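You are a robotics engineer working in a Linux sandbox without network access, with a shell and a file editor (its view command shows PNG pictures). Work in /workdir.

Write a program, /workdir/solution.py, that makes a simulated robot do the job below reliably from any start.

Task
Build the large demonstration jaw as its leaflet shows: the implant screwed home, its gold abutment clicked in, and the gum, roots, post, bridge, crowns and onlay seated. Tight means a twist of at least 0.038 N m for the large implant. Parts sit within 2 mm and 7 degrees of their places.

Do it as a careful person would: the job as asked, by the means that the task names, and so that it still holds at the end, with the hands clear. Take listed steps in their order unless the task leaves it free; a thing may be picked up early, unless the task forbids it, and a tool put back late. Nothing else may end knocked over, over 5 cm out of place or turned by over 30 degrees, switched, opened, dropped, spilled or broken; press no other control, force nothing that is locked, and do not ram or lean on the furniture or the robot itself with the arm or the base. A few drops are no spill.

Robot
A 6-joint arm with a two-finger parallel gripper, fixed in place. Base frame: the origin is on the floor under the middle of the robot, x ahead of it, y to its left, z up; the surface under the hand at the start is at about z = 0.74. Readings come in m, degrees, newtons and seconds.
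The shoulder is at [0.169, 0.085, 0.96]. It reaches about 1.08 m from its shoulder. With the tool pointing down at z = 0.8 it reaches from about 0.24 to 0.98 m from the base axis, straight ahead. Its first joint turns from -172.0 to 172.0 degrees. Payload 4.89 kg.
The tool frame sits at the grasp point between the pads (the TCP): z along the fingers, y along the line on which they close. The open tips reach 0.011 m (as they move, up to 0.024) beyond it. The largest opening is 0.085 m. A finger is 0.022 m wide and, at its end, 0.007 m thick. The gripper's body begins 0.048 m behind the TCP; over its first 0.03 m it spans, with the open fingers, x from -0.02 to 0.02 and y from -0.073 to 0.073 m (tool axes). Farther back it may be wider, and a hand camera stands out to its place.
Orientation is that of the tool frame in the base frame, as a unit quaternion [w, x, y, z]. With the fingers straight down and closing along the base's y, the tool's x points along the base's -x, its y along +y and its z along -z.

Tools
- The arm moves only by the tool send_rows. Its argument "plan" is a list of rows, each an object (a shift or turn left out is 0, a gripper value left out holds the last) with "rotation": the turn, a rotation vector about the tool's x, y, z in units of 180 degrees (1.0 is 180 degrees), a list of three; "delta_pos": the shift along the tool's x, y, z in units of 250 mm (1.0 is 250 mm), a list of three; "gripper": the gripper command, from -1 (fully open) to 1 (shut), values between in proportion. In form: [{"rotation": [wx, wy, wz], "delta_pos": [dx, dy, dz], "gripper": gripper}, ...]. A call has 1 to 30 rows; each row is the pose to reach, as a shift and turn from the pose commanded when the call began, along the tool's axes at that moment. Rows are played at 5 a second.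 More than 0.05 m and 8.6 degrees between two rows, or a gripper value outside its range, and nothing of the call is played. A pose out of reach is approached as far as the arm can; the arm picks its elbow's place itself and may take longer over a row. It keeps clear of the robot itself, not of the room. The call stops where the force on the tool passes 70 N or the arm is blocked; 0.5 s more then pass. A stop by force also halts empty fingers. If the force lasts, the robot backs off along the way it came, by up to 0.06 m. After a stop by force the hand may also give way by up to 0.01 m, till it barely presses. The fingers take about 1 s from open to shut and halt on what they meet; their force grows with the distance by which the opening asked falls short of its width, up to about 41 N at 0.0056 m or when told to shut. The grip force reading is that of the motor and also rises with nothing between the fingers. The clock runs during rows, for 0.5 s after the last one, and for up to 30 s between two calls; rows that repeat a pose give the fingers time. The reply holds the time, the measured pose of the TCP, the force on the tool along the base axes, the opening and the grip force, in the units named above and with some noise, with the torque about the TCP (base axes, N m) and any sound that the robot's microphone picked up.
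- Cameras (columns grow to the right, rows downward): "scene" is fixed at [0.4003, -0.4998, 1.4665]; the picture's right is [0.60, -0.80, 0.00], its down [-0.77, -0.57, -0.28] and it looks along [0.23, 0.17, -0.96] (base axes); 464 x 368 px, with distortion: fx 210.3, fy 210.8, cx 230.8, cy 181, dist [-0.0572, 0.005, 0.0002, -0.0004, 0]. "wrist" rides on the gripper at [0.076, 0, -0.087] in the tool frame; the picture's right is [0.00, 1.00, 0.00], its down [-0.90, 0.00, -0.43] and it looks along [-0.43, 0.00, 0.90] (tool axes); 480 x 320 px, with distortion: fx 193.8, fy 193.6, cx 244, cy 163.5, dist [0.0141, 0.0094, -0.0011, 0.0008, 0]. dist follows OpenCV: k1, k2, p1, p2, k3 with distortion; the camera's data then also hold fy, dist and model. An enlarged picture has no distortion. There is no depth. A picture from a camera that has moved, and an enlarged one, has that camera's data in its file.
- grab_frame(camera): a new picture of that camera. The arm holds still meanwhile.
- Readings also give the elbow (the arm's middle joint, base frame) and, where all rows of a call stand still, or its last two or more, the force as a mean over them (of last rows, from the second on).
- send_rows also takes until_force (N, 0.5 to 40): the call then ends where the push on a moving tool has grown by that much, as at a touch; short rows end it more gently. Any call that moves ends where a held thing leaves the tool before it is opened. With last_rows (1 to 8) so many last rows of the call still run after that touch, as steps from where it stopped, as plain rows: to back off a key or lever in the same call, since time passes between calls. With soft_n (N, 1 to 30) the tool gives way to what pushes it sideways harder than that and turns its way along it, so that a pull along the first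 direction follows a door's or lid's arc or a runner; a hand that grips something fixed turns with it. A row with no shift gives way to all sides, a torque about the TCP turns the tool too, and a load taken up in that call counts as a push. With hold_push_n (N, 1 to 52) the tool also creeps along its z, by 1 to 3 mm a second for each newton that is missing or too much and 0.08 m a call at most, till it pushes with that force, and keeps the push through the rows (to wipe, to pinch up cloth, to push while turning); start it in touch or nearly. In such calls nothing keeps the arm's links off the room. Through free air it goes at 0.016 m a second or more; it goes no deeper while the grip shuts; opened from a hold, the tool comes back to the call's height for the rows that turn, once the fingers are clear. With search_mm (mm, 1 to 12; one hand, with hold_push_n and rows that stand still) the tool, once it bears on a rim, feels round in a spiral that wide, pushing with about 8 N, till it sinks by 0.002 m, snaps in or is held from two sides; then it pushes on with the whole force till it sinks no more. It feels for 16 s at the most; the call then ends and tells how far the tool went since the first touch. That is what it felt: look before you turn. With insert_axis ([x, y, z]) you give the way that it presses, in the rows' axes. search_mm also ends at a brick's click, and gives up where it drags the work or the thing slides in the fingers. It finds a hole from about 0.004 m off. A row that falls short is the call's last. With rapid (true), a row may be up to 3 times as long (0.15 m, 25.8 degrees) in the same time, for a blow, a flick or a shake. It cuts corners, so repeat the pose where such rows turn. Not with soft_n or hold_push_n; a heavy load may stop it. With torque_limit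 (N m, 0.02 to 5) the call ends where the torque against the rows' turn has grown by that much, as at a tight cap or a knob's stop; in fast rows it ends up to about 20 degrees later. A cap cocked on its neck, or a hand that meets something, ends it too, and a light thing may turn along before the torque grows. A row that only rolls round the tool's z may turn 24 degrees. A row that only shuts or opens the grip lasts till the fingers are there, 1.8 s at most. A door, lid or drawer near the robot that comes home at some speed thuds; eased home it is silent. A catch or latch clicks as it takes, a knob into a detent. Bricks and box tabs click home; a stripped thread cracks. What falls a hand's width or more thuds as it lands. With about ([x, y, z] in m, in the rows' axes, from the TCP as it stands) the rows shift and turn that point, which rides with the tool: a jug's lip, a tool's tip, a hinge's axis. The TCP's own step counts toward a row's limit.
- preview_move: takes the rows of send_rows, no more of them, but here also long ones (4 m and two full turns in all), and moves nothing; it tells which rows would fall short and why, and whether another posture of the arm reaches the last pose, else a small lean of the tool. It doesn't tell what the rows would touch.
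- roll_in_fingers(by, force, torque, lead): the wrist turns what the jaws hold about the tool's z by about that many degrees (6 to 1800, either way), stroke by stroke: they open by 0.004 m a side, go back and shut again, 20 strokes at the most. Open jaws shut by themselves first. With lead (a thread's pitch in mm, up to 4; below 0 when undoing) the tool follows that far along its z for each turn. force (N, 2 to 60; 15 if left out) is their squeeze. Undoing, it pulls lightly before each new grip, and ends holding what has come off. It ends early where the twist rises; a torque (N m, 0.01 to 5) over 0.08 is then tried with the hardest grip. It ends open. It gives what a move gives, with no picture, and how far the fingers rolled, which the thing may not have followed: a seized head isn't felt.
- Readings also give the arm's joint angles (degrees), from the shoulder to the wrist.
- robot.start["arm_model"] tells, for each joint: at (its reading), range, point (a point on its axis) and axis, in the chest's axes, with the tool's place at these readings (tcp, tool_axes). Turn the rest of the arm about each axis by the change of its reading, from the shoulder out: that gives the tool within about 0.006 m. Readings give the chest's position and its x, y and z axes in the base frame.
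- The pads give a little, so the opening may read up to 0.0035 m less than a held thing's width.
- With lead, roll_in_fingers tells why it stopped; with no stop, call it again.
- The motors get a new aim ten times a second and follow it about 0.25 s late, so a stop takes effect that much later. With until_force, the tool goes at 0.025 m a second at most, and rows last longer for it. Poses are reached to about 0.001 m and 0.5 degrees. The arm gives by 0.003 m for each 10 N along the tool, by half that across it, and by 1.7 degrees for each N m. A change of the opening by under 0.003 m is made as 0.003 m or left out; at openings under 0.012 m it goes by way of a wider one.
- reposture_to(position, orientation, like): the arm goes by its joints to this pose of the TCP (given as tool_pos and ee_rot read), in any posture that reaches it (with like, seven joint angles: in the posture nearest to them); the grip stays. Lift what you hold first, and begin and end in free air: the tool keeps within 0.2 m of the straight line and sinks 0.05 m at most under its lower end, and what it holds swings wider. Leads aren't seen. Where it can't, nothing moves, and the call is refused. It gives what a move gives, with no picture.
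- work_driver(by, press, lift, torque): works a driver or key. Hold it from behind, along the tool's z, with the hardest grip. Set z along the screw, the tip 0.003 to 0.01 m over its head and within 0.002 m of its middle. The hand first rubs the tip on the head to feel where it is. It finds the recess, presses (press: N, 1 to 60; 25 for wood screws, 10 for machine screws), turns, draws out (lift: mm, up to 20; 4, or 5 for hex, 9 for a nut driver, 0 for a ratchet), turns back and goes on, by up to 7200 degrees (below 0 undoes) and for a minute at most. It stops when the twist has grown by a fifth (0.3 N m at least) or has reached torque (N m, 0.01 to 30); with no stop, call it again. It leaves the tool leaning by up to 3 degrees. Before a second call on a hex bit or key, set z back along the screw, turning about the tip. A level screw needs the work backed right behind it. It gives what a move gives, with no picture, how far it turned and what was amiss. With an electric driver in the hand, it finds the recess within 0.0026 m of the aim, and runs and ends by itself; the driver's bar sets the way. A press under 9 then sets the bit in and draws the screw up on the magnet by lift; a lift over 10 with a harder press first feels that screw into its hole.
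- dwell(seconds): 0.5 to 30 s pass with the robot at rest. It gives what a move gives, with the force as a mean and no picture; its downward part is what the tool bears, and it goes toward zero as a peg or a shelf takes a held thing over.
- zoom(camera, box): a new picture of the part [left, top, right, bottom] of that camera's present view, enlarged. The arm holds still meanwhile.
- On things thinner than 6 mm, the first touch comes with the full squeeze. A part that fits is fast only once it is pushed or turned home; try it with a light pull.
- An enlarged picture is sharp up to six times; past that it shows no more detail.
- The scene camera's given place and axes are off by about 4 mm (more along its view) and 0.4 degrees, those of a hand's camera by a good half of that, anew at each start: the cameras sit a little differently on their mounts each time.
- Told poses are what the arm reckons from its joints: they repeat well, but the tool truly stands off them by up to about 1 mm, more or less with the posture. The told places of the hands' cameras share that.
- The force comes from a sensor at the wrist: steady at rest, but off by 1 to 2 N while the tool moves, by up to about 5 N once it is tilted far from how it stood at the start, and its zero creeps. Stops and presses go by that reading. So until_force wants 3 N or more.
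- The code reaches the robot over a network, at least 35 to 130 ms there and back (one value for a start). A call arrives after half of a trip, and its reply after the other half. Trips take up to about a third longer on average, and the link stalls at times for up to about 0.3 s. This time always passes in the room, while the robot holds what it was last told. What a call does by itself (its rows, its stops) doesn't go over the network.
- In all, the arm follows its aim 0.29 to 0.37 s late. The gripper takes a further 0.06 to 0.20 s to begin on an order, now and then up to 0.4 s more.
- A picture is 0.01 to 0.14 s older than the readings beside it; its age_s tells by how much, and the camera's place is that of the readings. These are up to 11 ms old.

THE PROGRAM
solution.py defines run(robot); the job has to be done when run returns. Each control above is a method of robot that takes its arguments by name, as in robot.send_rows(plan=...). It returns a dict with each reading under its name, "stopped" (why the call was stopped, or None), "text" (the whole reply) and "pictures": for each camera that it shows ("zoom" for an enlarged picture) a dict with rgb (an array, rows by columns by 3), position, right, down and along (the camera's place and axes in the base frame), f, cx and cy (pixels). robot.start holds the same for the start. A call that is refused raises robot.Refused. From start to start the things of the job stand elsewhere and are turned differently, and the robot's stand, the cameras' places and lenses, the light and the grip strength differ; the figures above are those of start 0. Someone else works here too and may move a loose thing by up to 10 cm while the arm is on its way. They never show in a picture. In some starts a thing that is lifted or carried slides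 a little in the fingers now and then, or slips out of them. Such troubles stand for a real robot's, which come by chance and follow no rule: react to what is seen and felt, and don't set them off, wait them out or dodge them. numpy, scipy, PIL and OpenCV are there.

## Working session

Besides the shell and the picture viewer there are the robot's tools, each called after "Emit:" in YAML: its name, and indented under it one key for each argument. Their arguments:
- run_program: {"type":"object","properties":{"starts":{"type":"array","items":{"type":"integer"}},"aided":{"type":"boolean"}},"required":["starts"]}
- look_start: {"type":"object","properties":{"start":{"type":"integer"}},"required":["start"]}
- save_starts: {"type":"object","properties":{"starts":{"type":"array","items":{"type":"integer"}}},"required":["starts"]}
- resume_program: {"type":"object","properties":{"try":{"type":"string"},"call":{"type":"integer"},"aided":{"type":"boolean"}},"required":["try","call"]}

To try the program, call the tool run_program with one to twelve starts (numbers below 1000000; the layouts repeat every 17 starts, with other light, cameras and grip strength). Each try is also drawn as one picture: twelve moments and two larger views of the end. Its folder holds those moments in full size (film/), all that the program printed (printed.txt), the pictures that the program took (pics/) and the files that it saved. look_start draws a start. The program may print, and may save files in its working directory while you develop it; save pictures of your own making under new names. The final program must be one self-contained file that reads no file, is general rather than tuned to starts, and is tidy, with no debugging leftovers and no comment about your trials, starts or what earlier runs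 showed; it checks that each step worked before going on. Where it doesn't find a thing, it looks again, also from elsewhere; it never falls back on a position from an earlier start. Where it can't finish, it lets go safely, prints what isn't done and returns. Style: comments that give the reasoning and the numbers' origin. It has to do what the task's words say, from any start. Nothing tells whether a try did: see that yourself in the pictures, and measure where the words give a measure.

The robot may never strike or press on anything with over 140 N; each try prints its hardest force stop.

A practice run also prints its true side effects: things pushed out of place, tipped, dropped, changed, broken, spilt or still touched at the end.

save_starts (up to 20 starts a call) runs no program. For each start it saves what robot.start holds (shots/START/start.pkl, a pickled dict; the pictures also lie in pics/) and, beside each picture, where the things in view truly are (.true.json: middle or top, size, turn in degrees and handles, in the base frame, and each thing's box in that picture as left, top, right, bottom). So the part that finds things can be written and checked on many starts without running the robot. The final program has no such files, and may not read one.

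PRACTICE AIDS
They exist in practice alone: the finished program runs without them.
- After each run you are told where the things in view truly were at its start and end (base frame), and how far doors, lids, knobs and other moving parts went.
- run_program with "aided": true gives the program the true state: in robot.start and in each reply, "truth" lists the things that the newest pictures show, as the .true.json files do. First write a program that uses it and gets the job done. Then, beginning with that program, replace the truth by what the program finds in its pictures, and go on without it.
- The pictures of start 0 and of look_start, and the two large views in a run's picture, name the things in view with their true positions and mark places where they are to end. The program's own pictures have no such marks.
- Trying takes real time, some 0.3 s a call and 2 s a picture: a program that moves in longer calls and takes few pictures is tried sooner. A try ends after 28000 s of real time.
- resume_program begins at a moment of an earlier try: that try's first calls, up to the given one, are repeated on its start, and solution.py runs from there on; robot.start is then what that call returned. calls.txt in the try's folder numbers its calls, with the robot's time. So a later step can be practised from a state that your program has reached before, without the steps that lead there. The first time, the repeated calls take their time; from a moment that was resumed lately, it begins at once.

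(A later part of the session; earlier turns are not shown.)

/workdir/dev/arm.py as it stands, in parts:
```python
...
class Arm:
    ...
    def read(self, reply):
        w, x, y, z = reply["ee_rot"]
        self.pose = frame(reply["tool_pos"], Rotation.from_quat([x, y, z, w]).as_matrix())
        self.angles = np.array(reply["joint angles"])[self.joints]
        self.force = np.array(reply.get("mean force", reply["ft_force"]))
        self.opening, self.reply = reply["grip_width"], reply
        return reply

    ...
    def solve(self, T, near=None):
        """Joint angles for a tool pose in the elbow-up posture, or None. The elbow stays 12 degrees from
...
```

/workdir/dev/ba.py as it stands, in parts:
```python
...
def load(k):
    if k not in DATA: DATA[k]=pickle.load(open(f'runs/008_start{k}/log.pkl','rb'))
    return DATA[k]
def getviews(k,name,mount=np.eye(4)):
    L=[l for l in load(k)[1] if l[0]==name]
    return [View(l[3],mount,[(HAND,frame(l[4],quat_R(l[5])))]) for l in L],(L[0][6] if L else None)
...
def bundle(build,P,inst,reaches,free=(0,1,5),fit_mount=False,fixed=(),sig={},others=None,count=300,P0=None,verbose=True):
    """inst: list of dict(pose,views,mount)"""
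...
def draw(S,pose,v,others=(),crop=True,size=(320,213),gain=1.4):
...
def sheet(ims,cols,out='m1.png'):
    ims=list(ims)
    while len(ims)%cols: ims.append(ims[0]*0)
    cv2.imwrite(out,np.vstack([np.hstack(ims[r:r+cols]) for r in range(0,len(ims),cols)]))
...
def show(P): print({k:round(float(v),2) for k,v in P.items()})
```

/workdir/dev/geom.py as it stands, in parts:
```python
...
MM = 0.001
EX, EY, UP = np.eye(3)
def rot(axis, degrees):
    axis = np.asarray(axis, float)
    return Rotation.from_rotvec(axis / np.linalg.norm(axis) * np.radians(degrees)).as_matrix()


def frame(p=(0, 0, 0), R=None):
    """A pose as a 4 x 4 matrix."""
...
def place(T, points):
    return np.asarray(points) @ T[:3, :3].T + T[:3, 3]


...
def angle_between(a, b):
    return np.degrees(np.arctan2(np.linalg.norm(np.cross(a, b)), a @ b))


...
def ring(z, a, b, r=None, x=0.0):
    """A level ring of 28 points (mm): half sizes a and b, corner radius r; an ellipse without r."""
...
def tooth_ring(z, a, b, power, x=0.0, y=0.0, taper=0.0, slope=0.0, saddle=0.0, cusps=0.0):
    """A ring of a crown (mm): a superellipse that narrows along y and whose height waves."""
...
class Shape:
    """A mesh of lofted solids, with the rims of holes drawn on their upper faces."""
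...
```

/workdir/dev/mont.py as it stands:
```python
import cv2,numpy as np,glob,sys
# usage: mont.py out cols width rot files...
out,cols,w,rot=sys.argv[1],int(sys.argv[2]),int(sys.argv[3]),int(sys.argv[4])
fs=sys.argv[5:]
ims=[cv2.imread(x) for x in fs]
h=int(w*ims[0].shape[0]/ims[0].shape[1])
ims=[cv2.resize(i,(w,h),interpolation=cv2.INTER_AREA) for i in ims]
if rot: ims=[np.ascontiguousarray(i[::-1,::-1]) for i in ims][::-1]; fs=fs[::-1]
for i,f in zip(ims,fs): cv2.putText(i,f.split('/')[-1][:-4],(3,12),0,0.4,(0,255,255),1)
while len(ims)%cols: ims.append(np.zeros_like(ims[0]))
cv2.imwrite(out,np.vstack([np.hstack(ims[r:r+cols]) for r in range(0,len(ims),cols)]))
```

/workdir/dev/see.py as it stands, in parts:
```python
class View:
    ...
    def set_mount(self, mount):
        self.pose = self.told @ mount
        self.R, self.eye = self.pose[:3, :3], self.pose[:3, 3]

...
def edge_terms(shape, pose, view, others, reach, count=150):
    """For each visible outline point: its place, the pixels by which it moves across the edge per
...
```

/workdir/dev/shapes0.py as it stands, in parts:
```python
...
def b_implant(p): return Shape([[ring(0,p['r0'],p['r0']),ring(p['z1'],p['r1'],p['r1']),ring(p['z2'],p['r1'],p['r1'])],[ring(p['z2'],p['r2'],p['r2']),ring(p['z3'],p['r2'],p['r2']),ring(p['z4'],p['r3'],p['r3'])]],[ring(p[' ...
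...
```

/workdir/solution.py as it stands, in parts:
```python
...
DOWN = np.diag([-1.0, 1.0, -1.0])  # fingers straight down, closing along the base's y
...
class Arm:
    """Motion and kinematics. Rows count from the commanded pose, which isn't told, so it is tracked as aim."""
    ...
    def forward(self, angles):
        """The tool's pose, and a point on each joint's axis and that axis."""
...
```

View /workdir/m1.png

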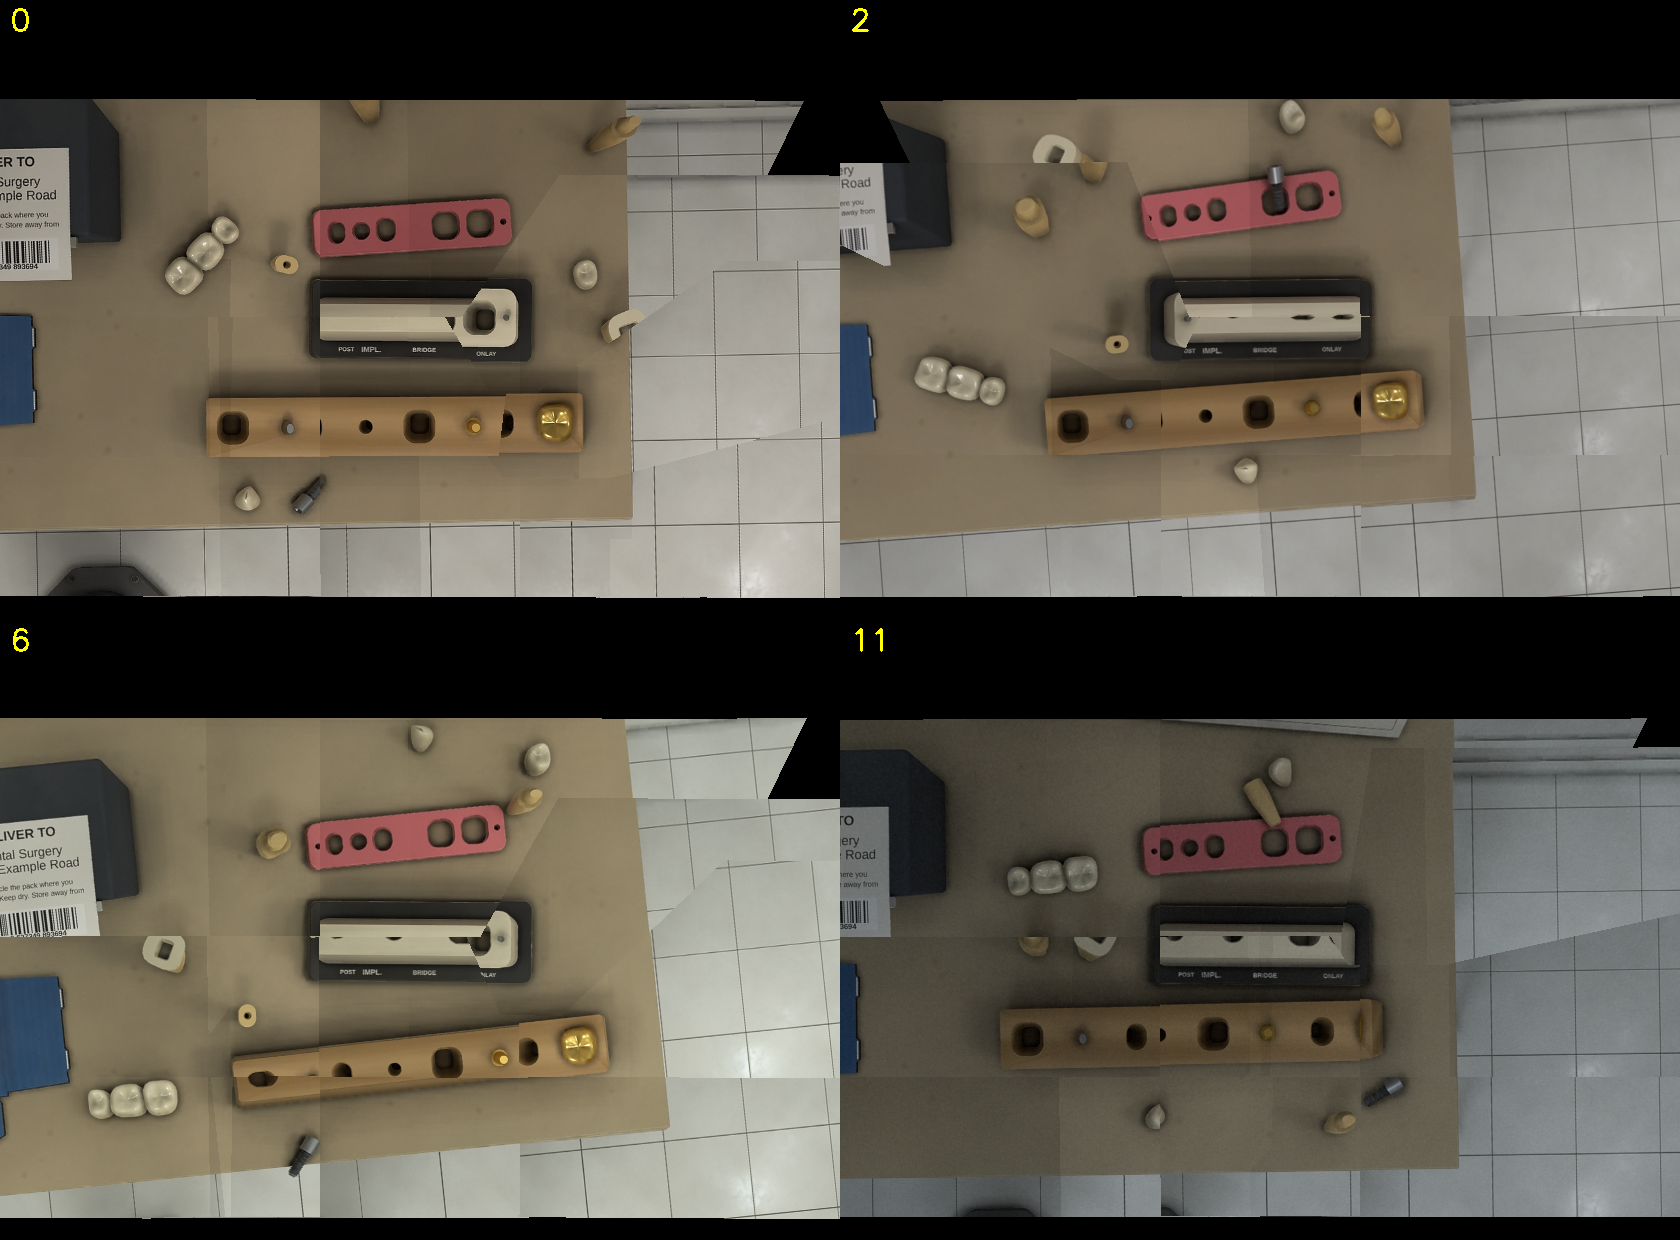

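```bash
cd /workdir; cat > /tmp/pp.py <<'E'
exec(open('dev/ba.py').read())
O=pickle.load(open('dev/parts.pkl','rb')); B,M=pickle.load(open('dev/block.pkl','rb'))
show(B)
for n,P in O.items():
    print(n)
    if n in('gum strip','root rack'): show(P); continue
    used=set()
    for pre,names in (('',BN),('s',SN),('t',TN),('u',TN),('v',TN),('w',TN)):
        for i in range(7):
            ks=[f'{pre}{k}{i}' for k in names]
            if ks[1] in P: print('  ',pre,[round(float(P.get(k,0)),2) for k in ks]); used|=set(ks)
    show({k:v for k,v in P.items() if k not in used})
E
python3 /tmp/pp.py
```

```text
{'Pa': 111.72, 'Pb': 39.72, 'Pr': 7.99, 'Ph': 11.92, 'a': 98.78, 'b': 23.87, 'r': 9.67, 'h': 52.0, 'pin1': -89.03, 'pin2': 91.04, 'pr': 2.45, 'pz': 57.42, 'pt': 59.14, 'pr2': 1.74, 'x1': -69.99, 'a1': 8.61, 'b1': 11.24, 'r1': 8.57, 'x2': -45.93, 'a2': 6.07, 'x3': -22.13, 'a3': 9.49, 'b3': 12.23, 'r3': 9.58, 'x5': 35.55, 'a5': 13.48, 'b5': 14.36, 'r5': 10.17, 'x6': 68.84}
gum strip
{'a': 98.62, 'b': 22.61, 'r': 9.8, 'h0': 8.4, 'h': 9.36, 'c': 1.0, 'pin1': -88.91, 'pin2': 90.96, 'pr': 2.92, 'x1': -70.11, 'a1': 8.55, 'b1': 11.1, 'r1': 8.51, 'x2': -45.79, 'a2': 8.44, 'x3': -22.16, 'a3': 9.52, 'b3': 12.14, 'r3': 9.83, 'x5': 35.42, 'a5': 13.31, 'b5': 14.28, 'r5': 10.0, 'x6': 69.05}
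root rack
{'a': 187.98, 'b': 26.0, 'r': 4.14, 'h': 35.41, 'x0': 0.0, 'pitch': 47.03, 'a1': 9.08, 'b1': 11.62, 'r1': 8.92, 'a2': 5.96, 'a3': 10.02, 'b3': 12.64, 'r3': 9.8, 'a5': 14.0, 'b5': 14.78, 'r5': 10.59}
hollow canine root
    [0.0, 2.73, 5.27, 1.6]
    [9.78, 4.69, 7.22, 4.47]
    [31.03, 7.33, 9.87, 6.97]
    [46.04, 7.35, 9.85, 7.23]
{'hr': 3.38}
premolar root
    [0.0, 3.74, 5.88, 2.24]
    [8.83, 5.78, 8.02, 5.54]
    [30.54, 8.54, 10.86, 7.5]
    [46.14, 8.51, 10.84, 8.44]
   s [46.0, 5.51, 7.47]
   s [57.31, 4.46, 6.13]
   s [59.16, 3.21, 4.47]
{}
molar root
    [0.0, 7.65, 8.36, 3.6]
    [10.57, 10.21, 11.08, 8.67]
    [30.39, 12.35, 13.17, 9.58]
    [45.87, 12.21, 13.01, 8.83]
   s [46.0, 8.2, 9.82]
   s [57.02, 6.67, 8.19]
   s [59.34, 4.76, 6.92]
{}
drilled molar
    [0.0, 7.61, 8.3, 3.43]
    [12.61, 10.15, 10.56, 6.88]
    [30.55, 12.29, 12.93, 8.88]
    [46.59, 12.16, 13.34, 9.43]
   t [46.0, 12.33, 13.66, 2.97, 0.16, -0.29, 0.06, 0.0, 0.0, 0.0]
   t [51.35, 14.59, 15.21, 2.94, 0.34, -0.08, 0.06, 0.0, 0.0, 0.0]
   t [59.14, 15.39, 16.37, 2.93, -0.1, -0.28, 0.07, 0.0, 0.0, 0.0]
{'ha': 8.41, 'hb': 6.42, 'hr': 3.07, 'hx': -0.06}
core post
   s [12.71, 4.69, 6.72]
   s [23.72, 4.01, 5.7]
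   s [26.4, 2.86, 4.03]
{}
implant abutment
   s [8.72, 5.72, 5.71]
   s [19.23, 4.87, 4.89]
   s [22.12, 3.43, 3.43]
{'fr': 7.55}
molar onlay
   t [7.0, 15.14, 16.27, 3.07, 0.06, 0.09, 0.08, 0.0, 0.0, 0.0]
   t [10.66, 15.03, 16.13, 2.79, -0.17, -0.03, 0.06, 0.0, -0.27, -0.89]
   t [13.89, 13.07, 15.39, 2.91, 0.62, -0.51, 0.13, 0.61, -0.67, -1.36]
   t [18.26, 9.77, 12.66, 3.24, -0.5, 0.16, 0.05, 0.91, 1.24, -1.57]
{'tpit': -3.0}
large bridge
   u [0.0, 8.13, 10.85, 2.56, -31.76, -0.14, 0.01, 0.0, 0.0, 0.0]
   u [5.34, 9.97, 12.58, 2.91, -31.21, -0.13, 0.02, 0.54, -0.19, 0.55]
   u [14.03, 9.84, 13.48, 2.94, -32.19, -0.11, -0.0, 0.5, 0.7, 0.25]
   u [20.34, 9.52, 12.38, 2.59, -31.25, -0.16, -0.03, 0.31, 0.22, 0.2]
   u [23.98, 6.89, 10.21, 2.55, -31.94, -0.92, -0.03, 0.26, -0.64, -0.07]
   v [1.0, 12.7, 12.22, 3.07, -4.28, 0.15, 0.04, -0.2, -0.19, -0.33]
   v [4.86, 15.78, 14.2, 3.1, -3.9, 0.15, -0.06, -0.47, 0.14, -0.26]
   v [11.41, 17.36, 15.63, 2.89, -4.08, 0.47, -0.07, 0.61, 0.03, -0.76]
   v [18.99, 15.67, 14.85, 2.91, -3.92, 0.39, -0.09, 0.15, 0.38, -0.16]
   v [22.89, 12.11, 11.88, 3.34, -4.51, 0.05, -0.03, 0.42, 0.17, -0.36]
   w [0.0, 13.19, 13.07, 2.7, 26.48, 0.14, 0.08, 0.0, 0.0, 0.0]
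   w [4.33, 14.99, 15.14, 3.14, 26.6, 0.29, 0.07, 0.41, 0.2, -0.3]
   w [12.95, 16.13, 16.46, 3.07, 26.5, 0.18, 0.07, -0.08, 0.88, 0.29]
   w [18.87, 14.87, 15.73, 2.67, 26.77, -0.02, 0.11, 0.09, -0.2, -0.97]
   w [22.15, 12.57, 12.22, 3.63, 26.71, -0.35, 0.13, 0.25, -1.1, -0.4]
{'upit': -3.0, 'vpit': -3.0, 'wpit': -3.0}
large pointed crown
   t [0.0, 7.18, 11.11, 2.25, -0.12, 1.56, -0.09, 0.0, 0.0, 0.0]
   t [5.0, 8.38, 12.47, 2.3, 0.06, 0.97, -0.06, -0.45, 0.44, 0.48]
   t [11.98, 11.05, 10.89, 1.87, 0.07, -0.15, 0.1, -0.08, 0.03, -0.06]
   t [21.6, 10.43, 6.07, 2.3, -0.2, -1.08, 0.26, -1.16, -0.41, -0.48]
   t [25.68, 8.44, 4.53, 1.61, -0.01, -0.85, 0.12, -1.22, 0.31, -1.07]
   t [29.45, 3.24, 1.92, 1.99, 0.2, -0.45, -0.02, -0.76, -0.27, -0.13]
{'tpit': 1.22}
large implant crown
   t [0.0, 8.37, 10.6, 2.57, 0.01, 0.17, -0.11, 0.0, 0.0, 0.0]
   t [5.45, 10.4, 12.83, 2.26, -0.03, -0.02, -0.09, -0.42, 0.57, -0.27]
   t [10.92, 10.78, 13.59, 2.37, 0.02, 0.16, -0.09, 0.42, -0.2, -0.41]
   t [17.05, 10.3, 13.05, 2.29, 0.05, 0.19, -0.1, -0.25, -1.14, -0.61]
   t [20.68, 9.38, 11.72, 2.29, 0.07, -0.1, -0.0, -0.14, -2.23, -0.2]
   t [22.89, 8.77, 9.07, 2.13, -0.12, -0.38, 0.01, 0.13, -3.7, 0.41]
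{'tpit': -1.85}
```

```bash
cd /workdir; cat > /tmp/fi.py <<'E'
exec(open('dev/ba.py').read())
_,M=pickle.load(open('dev/block.pkl','rb'))
inst=[];ims=[]
def sup(S,T,V,reach=.002):
    o=[]
    for v in V:
        X,G,r,w,sc=edge_terms(S,T,v,(),reach,150); o.append(w*np.exp(-(r/sc/reach*2)**2))
    return np.concatenate(o).mean()
S=b_implant(P_implant)
for k in (5,13,14):
    V,t=getviews(k,'large implant',M[k]); c=np.array([*t['centre'][:2],{5:.7401,13:.7408,14:.7407}[k]+.0055])
    C=[frame(c,rot(UP,a)@rot(EY,84))@frame([0,0,-.022]) for a in range(0,360,5)]
    T=max(C,key=lambda T:sup(S,T,V[:4])); inst.append(dict(pose=T,views=V,mount=M[k],free=range(6)))
P=bundle(b_implant,P_implant,inst,[.003,.002,.0015],fixed=list(P_implant))
P=bundle(b_implant,P,inst,[.002,.0015,.0015,.001,.001,.001,.0007,.0007,.0005,.0005,.0004,.0004],fixed=['z4'])
show(P);S=b_implant(P)
for I in inst:
    print(angle_between(I['pose'][:3,2],UP),place(I['pose'],S.points)[:,2].min(),I['pose'][:3,3])
    ims+=[draw(S,I['pose'],I['views'][i%len(I['views'])],size=(300,260),gain=1.8) for i in (0,1,2,3,5)]
sheet(ims,5)
E
python3 /tmp/fi.py
```

```text
median res mm 0.342 4761
median res mm 0.100 4277
{'r0': 3.05, 'z1': 3.07, 'r1': 5.38, 'z2': 28.15, 'r2': 7.45, 'z3': 42.87, 'z4': 43.0, 'r3': 6.99, 'hr': 4.24}
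83.75695955221506 0.7396993598276111 [ 0.36623661 -0.29252551  0.7447034 ]
84.58532494854849 0.7403730263953546 [ 0.65283927 -0.26510288  0.74543588]
84.48776599933473 0.7406045868824481 [ 0.76981971 -0.27316287  0.74564345]
```

View /workdir/m1.png

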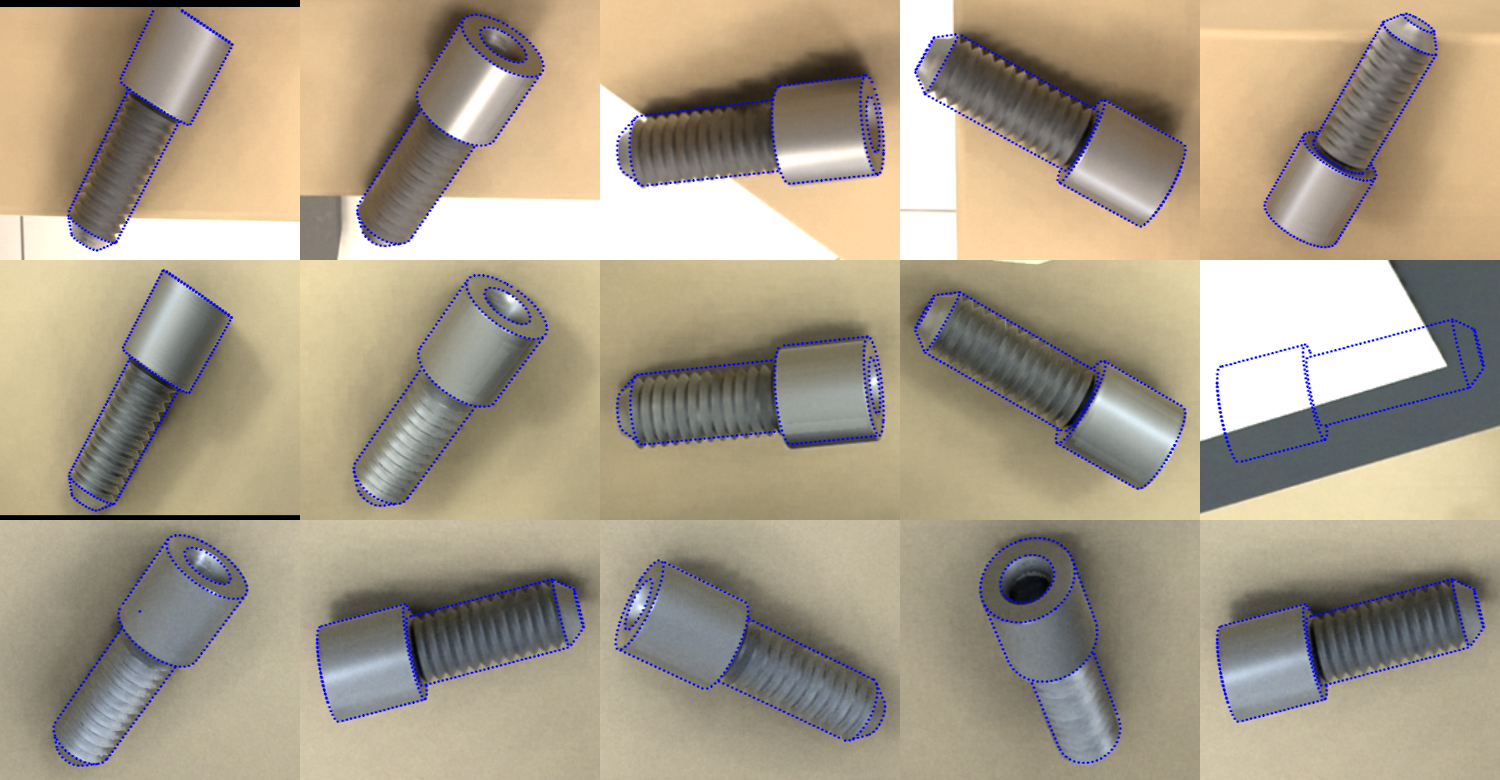

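```bash
cd /workdir; cat > dev/shapes.py <<'E'


# The kit's shapes in mm, measured from enlarged pictures. Each has its origin in the middle of its foot, with
# z up and x along the jaw as it sits when built. Rows are the arguments of ring or tooth_ring.

def loft(*rows):
    return [ring(*row) for row in rows]


def crown(*rows, pit):
    """Tooth rings, closed by a small one that lies this far over the last."""
    rings = [tooth_ring(*row) for row in rows]
    middle = rings[-1].mean(0)
    return rings + [(rings[-1] - middle) * [0.25, 0.25, 0.1] + middle + [0, 0, pit]]


def sockets(z):
    return loft((z, 8.6, 11.2, 8.5, -70), (z, 9.5, 12.2, 9.4, -22.1),
                (z, 13.4, 14.3, 10.1, 35.5), (z, 13.4, 14.3, 10.1, 68.9))


BLOCK = Shape([loft((0, 111.7, 39.7, 8), (12, 111.7, 39.7, 8)), loft((12, 98.8, 23.9, 9.7), (52, 98.8, 23.9, 9.7))]
              + [loft((52, 2.45, 2.45, None, x), (57.4, 2.45, 2.45, None, x), (59.1, 1.7, 1.7, None, x))
                 for x in (-89, 91)], sockets(52) + loft((52, 6.05, 6.05, None, -45.9)))
RACK = Shape([loft((0, 188, 26, 4), (35.6, 188, 26, 4))],
             loft((35.6, 14, 14.8, 10.6, -164.5), (35.6, 9.1, 11.6, 8.9, -70.5), (35.6, 6, 6, None, -23.5),
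                  (35.6, 14, 14.8, 10.6, 23.5), (35.6, 10, 12.6, 9.8, 117.5)))
GUM = Shape([loft((0, 98.6, 22.6, 9.8), (8.4, 98.6, 22.6, 9.8), (9.3, 97.6, 21.6, 8.8))],
            sockets(9.3) + loft((9.3, 8.45, 8.45, None, -45.9), (9.3, 2.9, 2.9, None, -89), (9.3, 2.9, 2.9, None, 91)),
            smooth=[0])
IMPLANT = Shape([loft((0, 3.05, 3.05), (3.1, 5.4, 5.4), (28.1, 5.4, 5.4)), loft((28.1, 7.45, 7.45), (43, 7.45, 7.45))],
                loft((43, 4.2, 4.2)))
CANINE = Shape([loft((0, 2.7, 5.3, 1.6), (9.8, 4.7, 7.2, 4.5), (31, 7.35, 9.85, 7), (46, 7.35, 9.85, 7.2))],
               loft((46, 3.4, 3.4)))
PREMOLAR = Shape([loft((0, 3.7, 5.9, 2.2), (8.8, 5.8, 8, 5.5), (30.5, 8.5, 10.85, 7.5), (46, 8.5, 10.85, 8.4)),
                  loft((46, 5.5, 7.5), (57.3, 4.5, 6.1), (59.2, 3.2, 4.5))])
MOLAR_BODY = loft((0, 7.6, 8.3, 3.5), (10.6, 10.1, 10.9, 8), (30.4, 12.3, 13.1, 9.3), (46, 12.2, 13.1, 9))
MOLAR = Shape([MOLAR_BODY, loft((46, 8.2, 9.8), (57, 6.7, 8.2), (59.3, 4.8, 6.9))])
DRILLED = Shape([MOLAR_BODY, [tooth_ring(46, 12.3, 13.7, 2.95, 0, -0.3, 0.06),
                              tooth_ring(51.4, 14.6, 15.2, 2.95, 0, -0.1, 0.06),
                              tooth_ring(59.1, 15.4, 16.4, 2.95, 0, -0.3, 0.07)]], loft((59.1, 8.4, 6.4, 3.1)))
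POST = Shape([loft((0, 1.7, 1.7), (1, 2.3, 2.3), (13, 2.3, 2.3)), loft((13, 4.7, 6.7), (23.7, 4, 5.7), (26.4, 2.9, 4))])
ABUTMENT = Shape([loft((0, 2.5, 2.5), (1, 3.2, 3.2), (8, 3.2, 3.2)), loft((8, 7.55, 7.55), (8.7, 7.55, 7.55)),
                  loft((8.7, 5.7, 5.7), (19.2, 4.9, 4.9), (22.1, 3.4, 3.4))])
ONLAY = Shape([loft((0, 6.5, 4, 2), (7, 7, 4.5, 2)), crown(
    (7, 15.1, 16.3, 3.1, 0.1, 0.1, 0.08), (10.7, 15, 16.1, 2.8, -0.2, 0, 0.06, 0, -0.3, -0.9),
    (13.9, 13.1, 15.4, 2.9, 0.6, -0.5, 0.13, 0.6, -0.7, -1.4),
    (18.3, 9.8, 12.7, 3.2, -0.5, 0.2, 0.05, 0.9, 1.2, -1.6), pit=-3)], smooth=[1])
BRIDGE = Shape([crown(
    (0, 8.1, 10.9, 2.6, -31.8, -0.1, 0.01), (5.3, 10, 12.6, 2.9, -31.2, -0.1, 0.02, 0.5, -0.2, 0.6),
    (14, 9.8, 13.5, 2.9, -32.2, -0.1, 0, 0.5, 0.7, 0.3), (20.3, 9.5, 12.4, 2.6, -31.3, -0.2, -0.03, 0.3, 0.2, 0.2),
    (24, 6.9, 10.2, 2.6, -31.9, -0.9, -0.03, 0.3, -0.6, -0.1), pit=-3), crown(
    (1, 12.7, 12.2, 3.1, -4.3, 0.2, 0.04, -0.2, -0.2, -0.3), (4.9, 15.8, 14.2, 3.1, -3.9, 0.2, -0.06, -0.5, 0.1, -0.3),
    (11.4, 17.4, 15.6, 2.9, -4.1, 0.5, -0.07, 0.6, 0, -0.8), (19, 15.7, 14.9, 2.9, -3.9, 0.4, -0.09, 0.2, 0.4, -0.2),
    (22.9, 12.1, 11.9, 3.3, -4.5, 0.1, -0.03, 0.4, 0.2, -0.4), pit=-3), crown(
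    (0, 13.2, 13.1, 2.7, 26.5, 0.1, 0.08), (4.3, 15, 15.1, 3.1, 26.6, 0.3, 0.07, 0.4, 0.2, -0.3),
    (13, 16.1, 16.5, 3.1, 26.5, 0.2, 0.07, -0.1, 0.9, 0.3), (18.9, 14.9, 15.7, 2.7, 26.8, 0, 0.11, 0.1, -0.2, -1),
    (22.2, 12.6, 12.2, 3.6, 26.7, -0.4, 0.13, 0.3, -1.1, -0.4), pit=-3)], smooth=[0, 1, 2])
POINTED = Shape([crown(
    (0, 7.2, 11.1, 2.25, -0.1, 1.6, -0.09), (5, 8.4, 12.5, 2.3, 0.1, 1, -0.06, -0.5, 0.4, 0.5),
    (12, 11.1, 10.9, 1.9, 0.1, -0.2, 0.1, -0.1, 0, -0.1), (21.6, 10.4, 6.1, 2.3, -0.2, -1.1, 0.26, -1.2, -0.4, -0.5),
    (25.7, 8.4, 4.5, 1.6, 0, -0.9, 0.12, -1.2, 0.3, -1.1), (29.5, 3.2, 1.9, 2, 0.2, -0.5, 0, -0.8, -0.3, -0.1),
    pit=1.2)], smooth=[0])
IMPLANT_CROWN = Shape([crown(
    (0, 8.4, 10.6, 2.6, 0, 0.2, -0.11), (5.5, 10.4, 12.8, 2.3, 0, 0, -0.09, -0.4, 0.6, -0.3),
    (10.9, 10.8, 13.6, 2.4, 0, 0.2, -0.09, 0.4, -0.2, -0.4), (17, 10.3, 13, 2.3, 0, 0.2, -0.1, -0.3, -1.1, -0.6),
    (20.7, 9.4, 11.7, 2.3, 0.1, -0.1, 0, -0.1, -2.2, -0.2), (22.9, 8.8, 9.1, 2.1, -0.1, -0.4, 0, 0.1, -3.7, 0.4),
    pit=-1.9)], smooth=[0])
E
cat >> dev/see.py <<'E'


def twist(step, about=np.zeros(3)):
    """The pose change for a shift and a rotation vector, turning about this point."""
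    R = Rotation.from_rotvec(step[3:6]).as_matrix()
    return frame(about - R @ about + step[:3], R)


# How far a fit may leave its first guess: mm along x, y, z and degrees about them.
LEVEL = (20, 20, 0.01, 0.01, 0.01, 30)
FREE = (10, 10, 5, 15, 15, 20)
REACHES = (3, 2, 1.4, 1, 0.7, 0.5, 0.5)


def fit(shape, pose, views, others=(), spread=FREE, reaches=REACHES, axes=np.eye(3), mount=None, count=150):
    """The pose that lays the shape's outline on the pictures' edges, by Gauss-Newton steps that look for edges
    within ever smaller reaches (mm). The spread counts along these axes. Given the camera's mount, it is
    fitted too, and returned as well."""
    both = np.kron(np.eye(2), axes)
    prior = both @ np.diag(1 / (np.array(spread) * np.repeat([MM, np.pi / 180], 3)) ** 2) @ both.T
    first, size = pose, 6 if mount is None else 12
    for reach in reaches:
        middle = place(pose, shape.middle)
        moved = np.r_[middle - place(first, shape.middle), Rotation.from_matrix(pose[:3, :3] @ first[:3, :3].T).as_rotvec()]
        H, g = np.diag([0.0] * 6 + [1e5] * 3 + [1e4] * 3), np.zeros(12)
        H[:6, :6], g[:6] = prior, -prior @ moved
        for view in views:
            if mount is not None:
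                view.set_mount(mount)
            points, slope, offset, weight, scale = edge_terms(shape, pose, view, others, reach * MM, count)
            J = np.c_[slope, np.cross(points - middle, slope), -slope @ view.R, -np.cross(points - view.eye, slope) @ view.R]
            # Neighbouring points share their errors, so about five of them count as one.
            scatter = max(0.35 * reach * MM * scale, 0.7)
            weight = 0.2 * weight / (scatter ** 2 + offset ** 2)
            H += J.T @ (J * weight[:, None])
            g += J.T @ (weight * offset)
        step = np.linalg.solve(H[:size, :size], g[:size])
        pose = twist(step, middle) @ pose
        if mount is not None:
            mount = mount @ twist(step[6:])
    return pose if mount is None else (pose, mount)


def support(shape, pose, views, others=(), within=0.35):
    """The share of the visible outline that has an edge within about so many mm."""
    shares = []
    for view in views:
        _, _, offset, weight, scale = edge_terms(shape, pose, view, others, 2 * within * MM)
        shares += list(weight * np.exp(-0.5 * (offset / max(within * MM * scale, 0.7)) ** 2))
    return sum(shares) / max(len(shares), 40)
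E
python3 dev/mont.py m1.png 2 800 0 runs/012_start0/film/$(ls runs/012_start0/film | sed -n 3p) runs/012_start0/film/$(ls runs/012_start0/film | sed -n 9p) runs/009_start13/film/$(ls runs/009_start13/film | sed -n 5p) runs/010_start13/film/$(ls runs/010_start13/film | sed -n 8p); ls runs/012_start0/film
```

```text
00_0s.png
01_0s.png
02_7s.png
03_7s.png
04_7s.png
05_13s.png
06_13s.png
07_19s.png
08_19s.png
09_19s.png
10_19s.png
11_19s.png
```

View /workdir/m1.png

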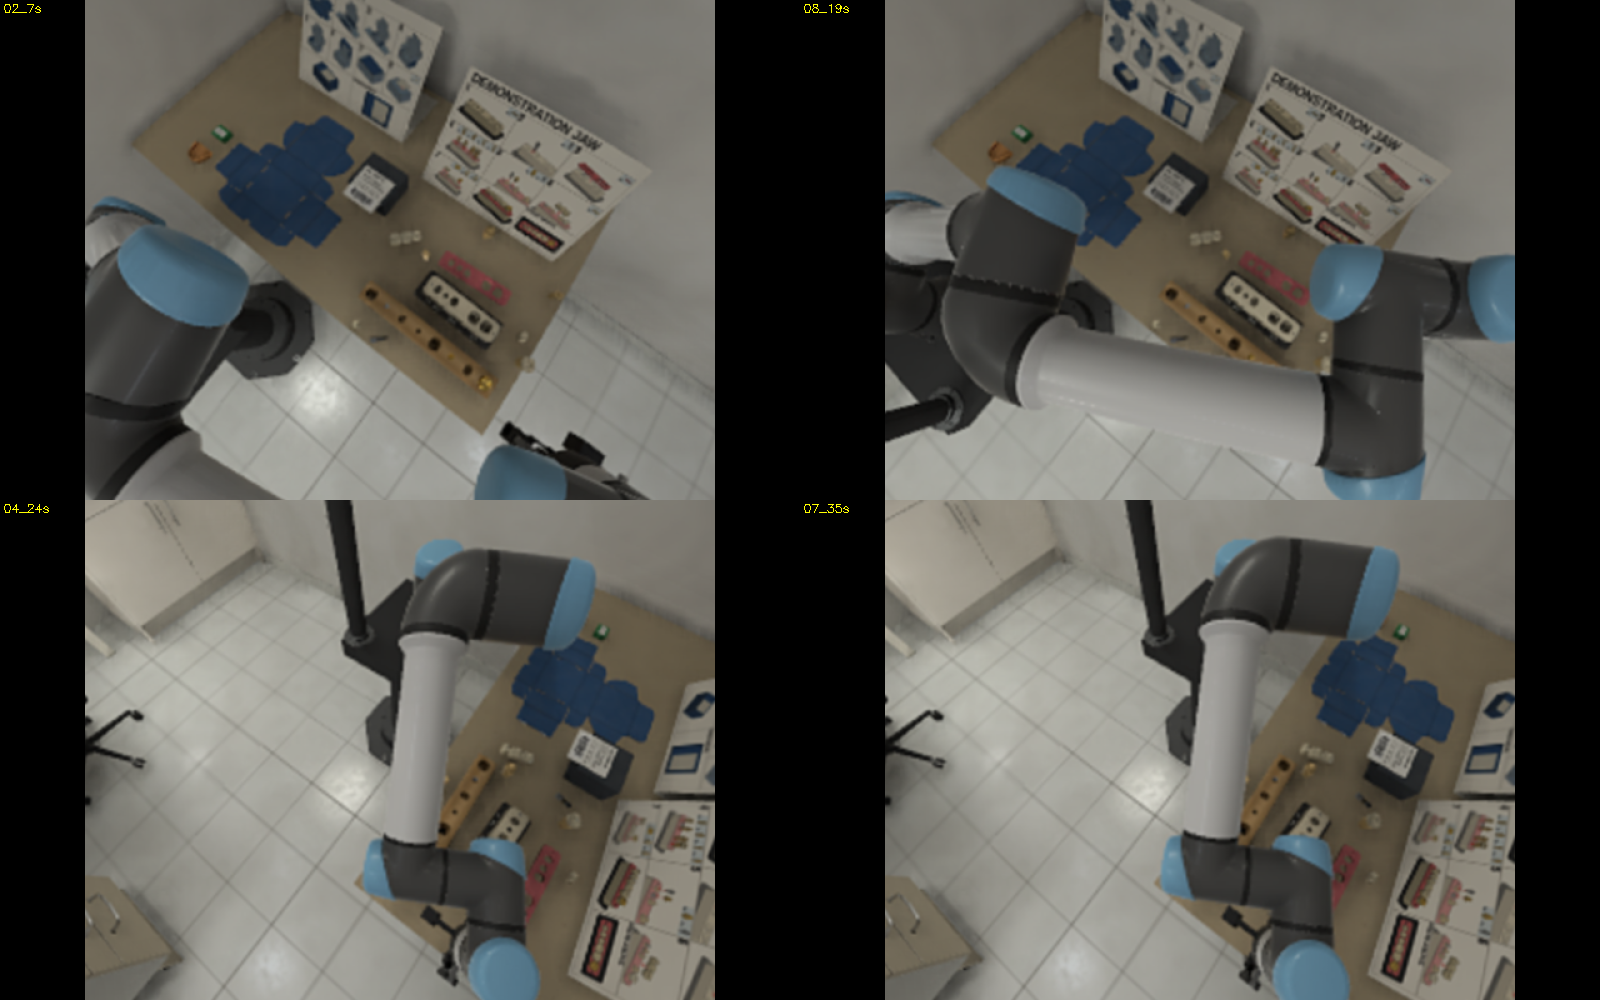

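```bash
cd /workdir; cat > /tmp/a.py <<'E'
import pickle
for f in('geom','arm'): exec(open(f'dev/{f}.py').read())
class R: start=pickle.load(open('shots/0/start.pkl','rb'))
a=Arm(R); np.set_printoptions(precision=3,suppress=True)
T=frame([.7,0,.8],DOWN); q=a.solve(T); print(q); print(a.forward(q)[1]); print(a.forward(q)[2]); print(a.limits)
print({k:v for k,v in R.start['pictures']['wrist'].items() if k!='rgb'})
import time; t=time.time(); [a.solve(frame([.5,-.5,.8],rot(UP,k*10)@DOWN)) for k in range(36)]; print((time.time()-t)/36)
E
python3 /tmp/a.py; ls runs/009_start13/pics | head -40; cat runs/009_start13/solution.py | tail -30
```

```text
[-12.098  34.392  98.853 133.247  90.006 -12.104]
[[ 0.06   0.     0.96 ]
 [ 0.089  0.135  0.96 ]
 [ 0.296 -0.043  1.311]
 [ 0.575 -0.103  1.042]
 [ 0.602  0.021  1.042]
 [ 0.7   -0.     0.942]]
[[ 0.     0.     1.   ]
 [ 0.21   0.978  0.   ]
 [ 0.21   0.978  0.   ]
 [-0.21  -0.978  0.   ]
 [-0.978  0.21  -0.   ]
 [ 0.     0.    -1.   ]]
[[-170.  170.]
 [ -95.  112.]
 [   2.  164.]
 [ -66.  273.]
 [-170.  170.]
 [-175.  175.]]
{'position': array([ 0.312, -0.203,  1.118]), 'right': array([ 0.001,  1.   , -0.001]), 'down': array([ 0.903, -0.   ,  0.43 ]), 'along': array([ 0.43 , -0.001, -0.903]), 'f': 193.8, 'cx': 244.0, 'cy': 163.5, 'fy': 193.6, 'dist': array([ 0.014,  0.009, -0.001,  0.001,  0.   ]), 'model': 'radial', 'age_s': 0.034}
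0.00041468275917900936
000_scene.json
000_scene.png
000_wrist.json
000_wrist.png
049_zoom.json
049_zoom.png
051_zoom.json
051_zoom.png
054_zoom.json
054_zoom.png
056_zoom.json
056_zoom.png
057_zoom.json
057_zoom.png
058_zoom.json
058_zoom.png
060_zoom.json
060_zoom.png
def run(robot):
    a=Arm(robot); np.set_printoptions(precision=2,suppress=True,linewidth=200)
    P=np.array([.56,-.66,.80]); R=down(0)
    a.go(P+[0,0,.1],R,1)
    def err(p): return (a.p-p)*1000, np.degrees(Rot.from_matrix(a.R@R.T).as_rotvec())
    for k in range(4):
        a.move(P,R,hold=1); print('settle',*err(P),a.last['ft_force'])
    for k in range(3):
        r=a.take(robot.dwell(seconds=.5)); print('dwell',*err(P),r['ft_force'],r['moment'])
    for k in range(1,6):
        p=P-[0,0,.003*k]; a.move(p,R); print('down',*err(p),a.last['ft_force'])
    for d in ([.0005,0,0],[.001,0,0],[.001,.0005,0],[0,0,0],[0,0,0]):
        a.move(p+d,R); print('side',*err(p+d))
    for w in (.085,.06,.045,.033,.02,0):
        a.move([P[0],P[1],.775],R,g=1-2*w/.085,hold=5)
        z0=a.last['ft_force']
        r=a.move([P[0],P[1],.74],R,step=.002,until_force=3)
        f=r['ft_force']; z=a.p[2]
        r2=a.take(robot.dwell(seconds=.5))
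        print(w,r['grip_width'],r['finger_force'],z0,f,z,r2['ft_force'],a.p, a.p[2])
    print(r['text']); print(r2['text'])
    a.move([P[0],P[1],.85],R,g=-1,hold=3)
    for w in (.085,.045,.02,0):
        a.move(a.p,R,g=1-2*w/.085,hold=5); robot.zoom(camera='wrist',box=[0,0,480,320])
    for box in ([200,280,300,340],[0,0,480,100],[230,100,250,120]):
        try:
            r=robot.zoom(camera='wrist',box=box); z=r['pictures']['zoom']; print(box,r['text'],z['f'],z['cx'],z['cy'],z['rgb'].shape)
        except Exception as e: print(box,repr(e))
    a.move([.45,-.55,1.0],down(0),hold=2)
    robot.zoom(camera='scene',box=[100,100,300,260])
```

```bash
cd /workdir; python3 dev/mont.py m1.png 2 720 0 runs/009_start13/pics/0{49,51,54,56}_zoom.png
```

```text
(no output)
```

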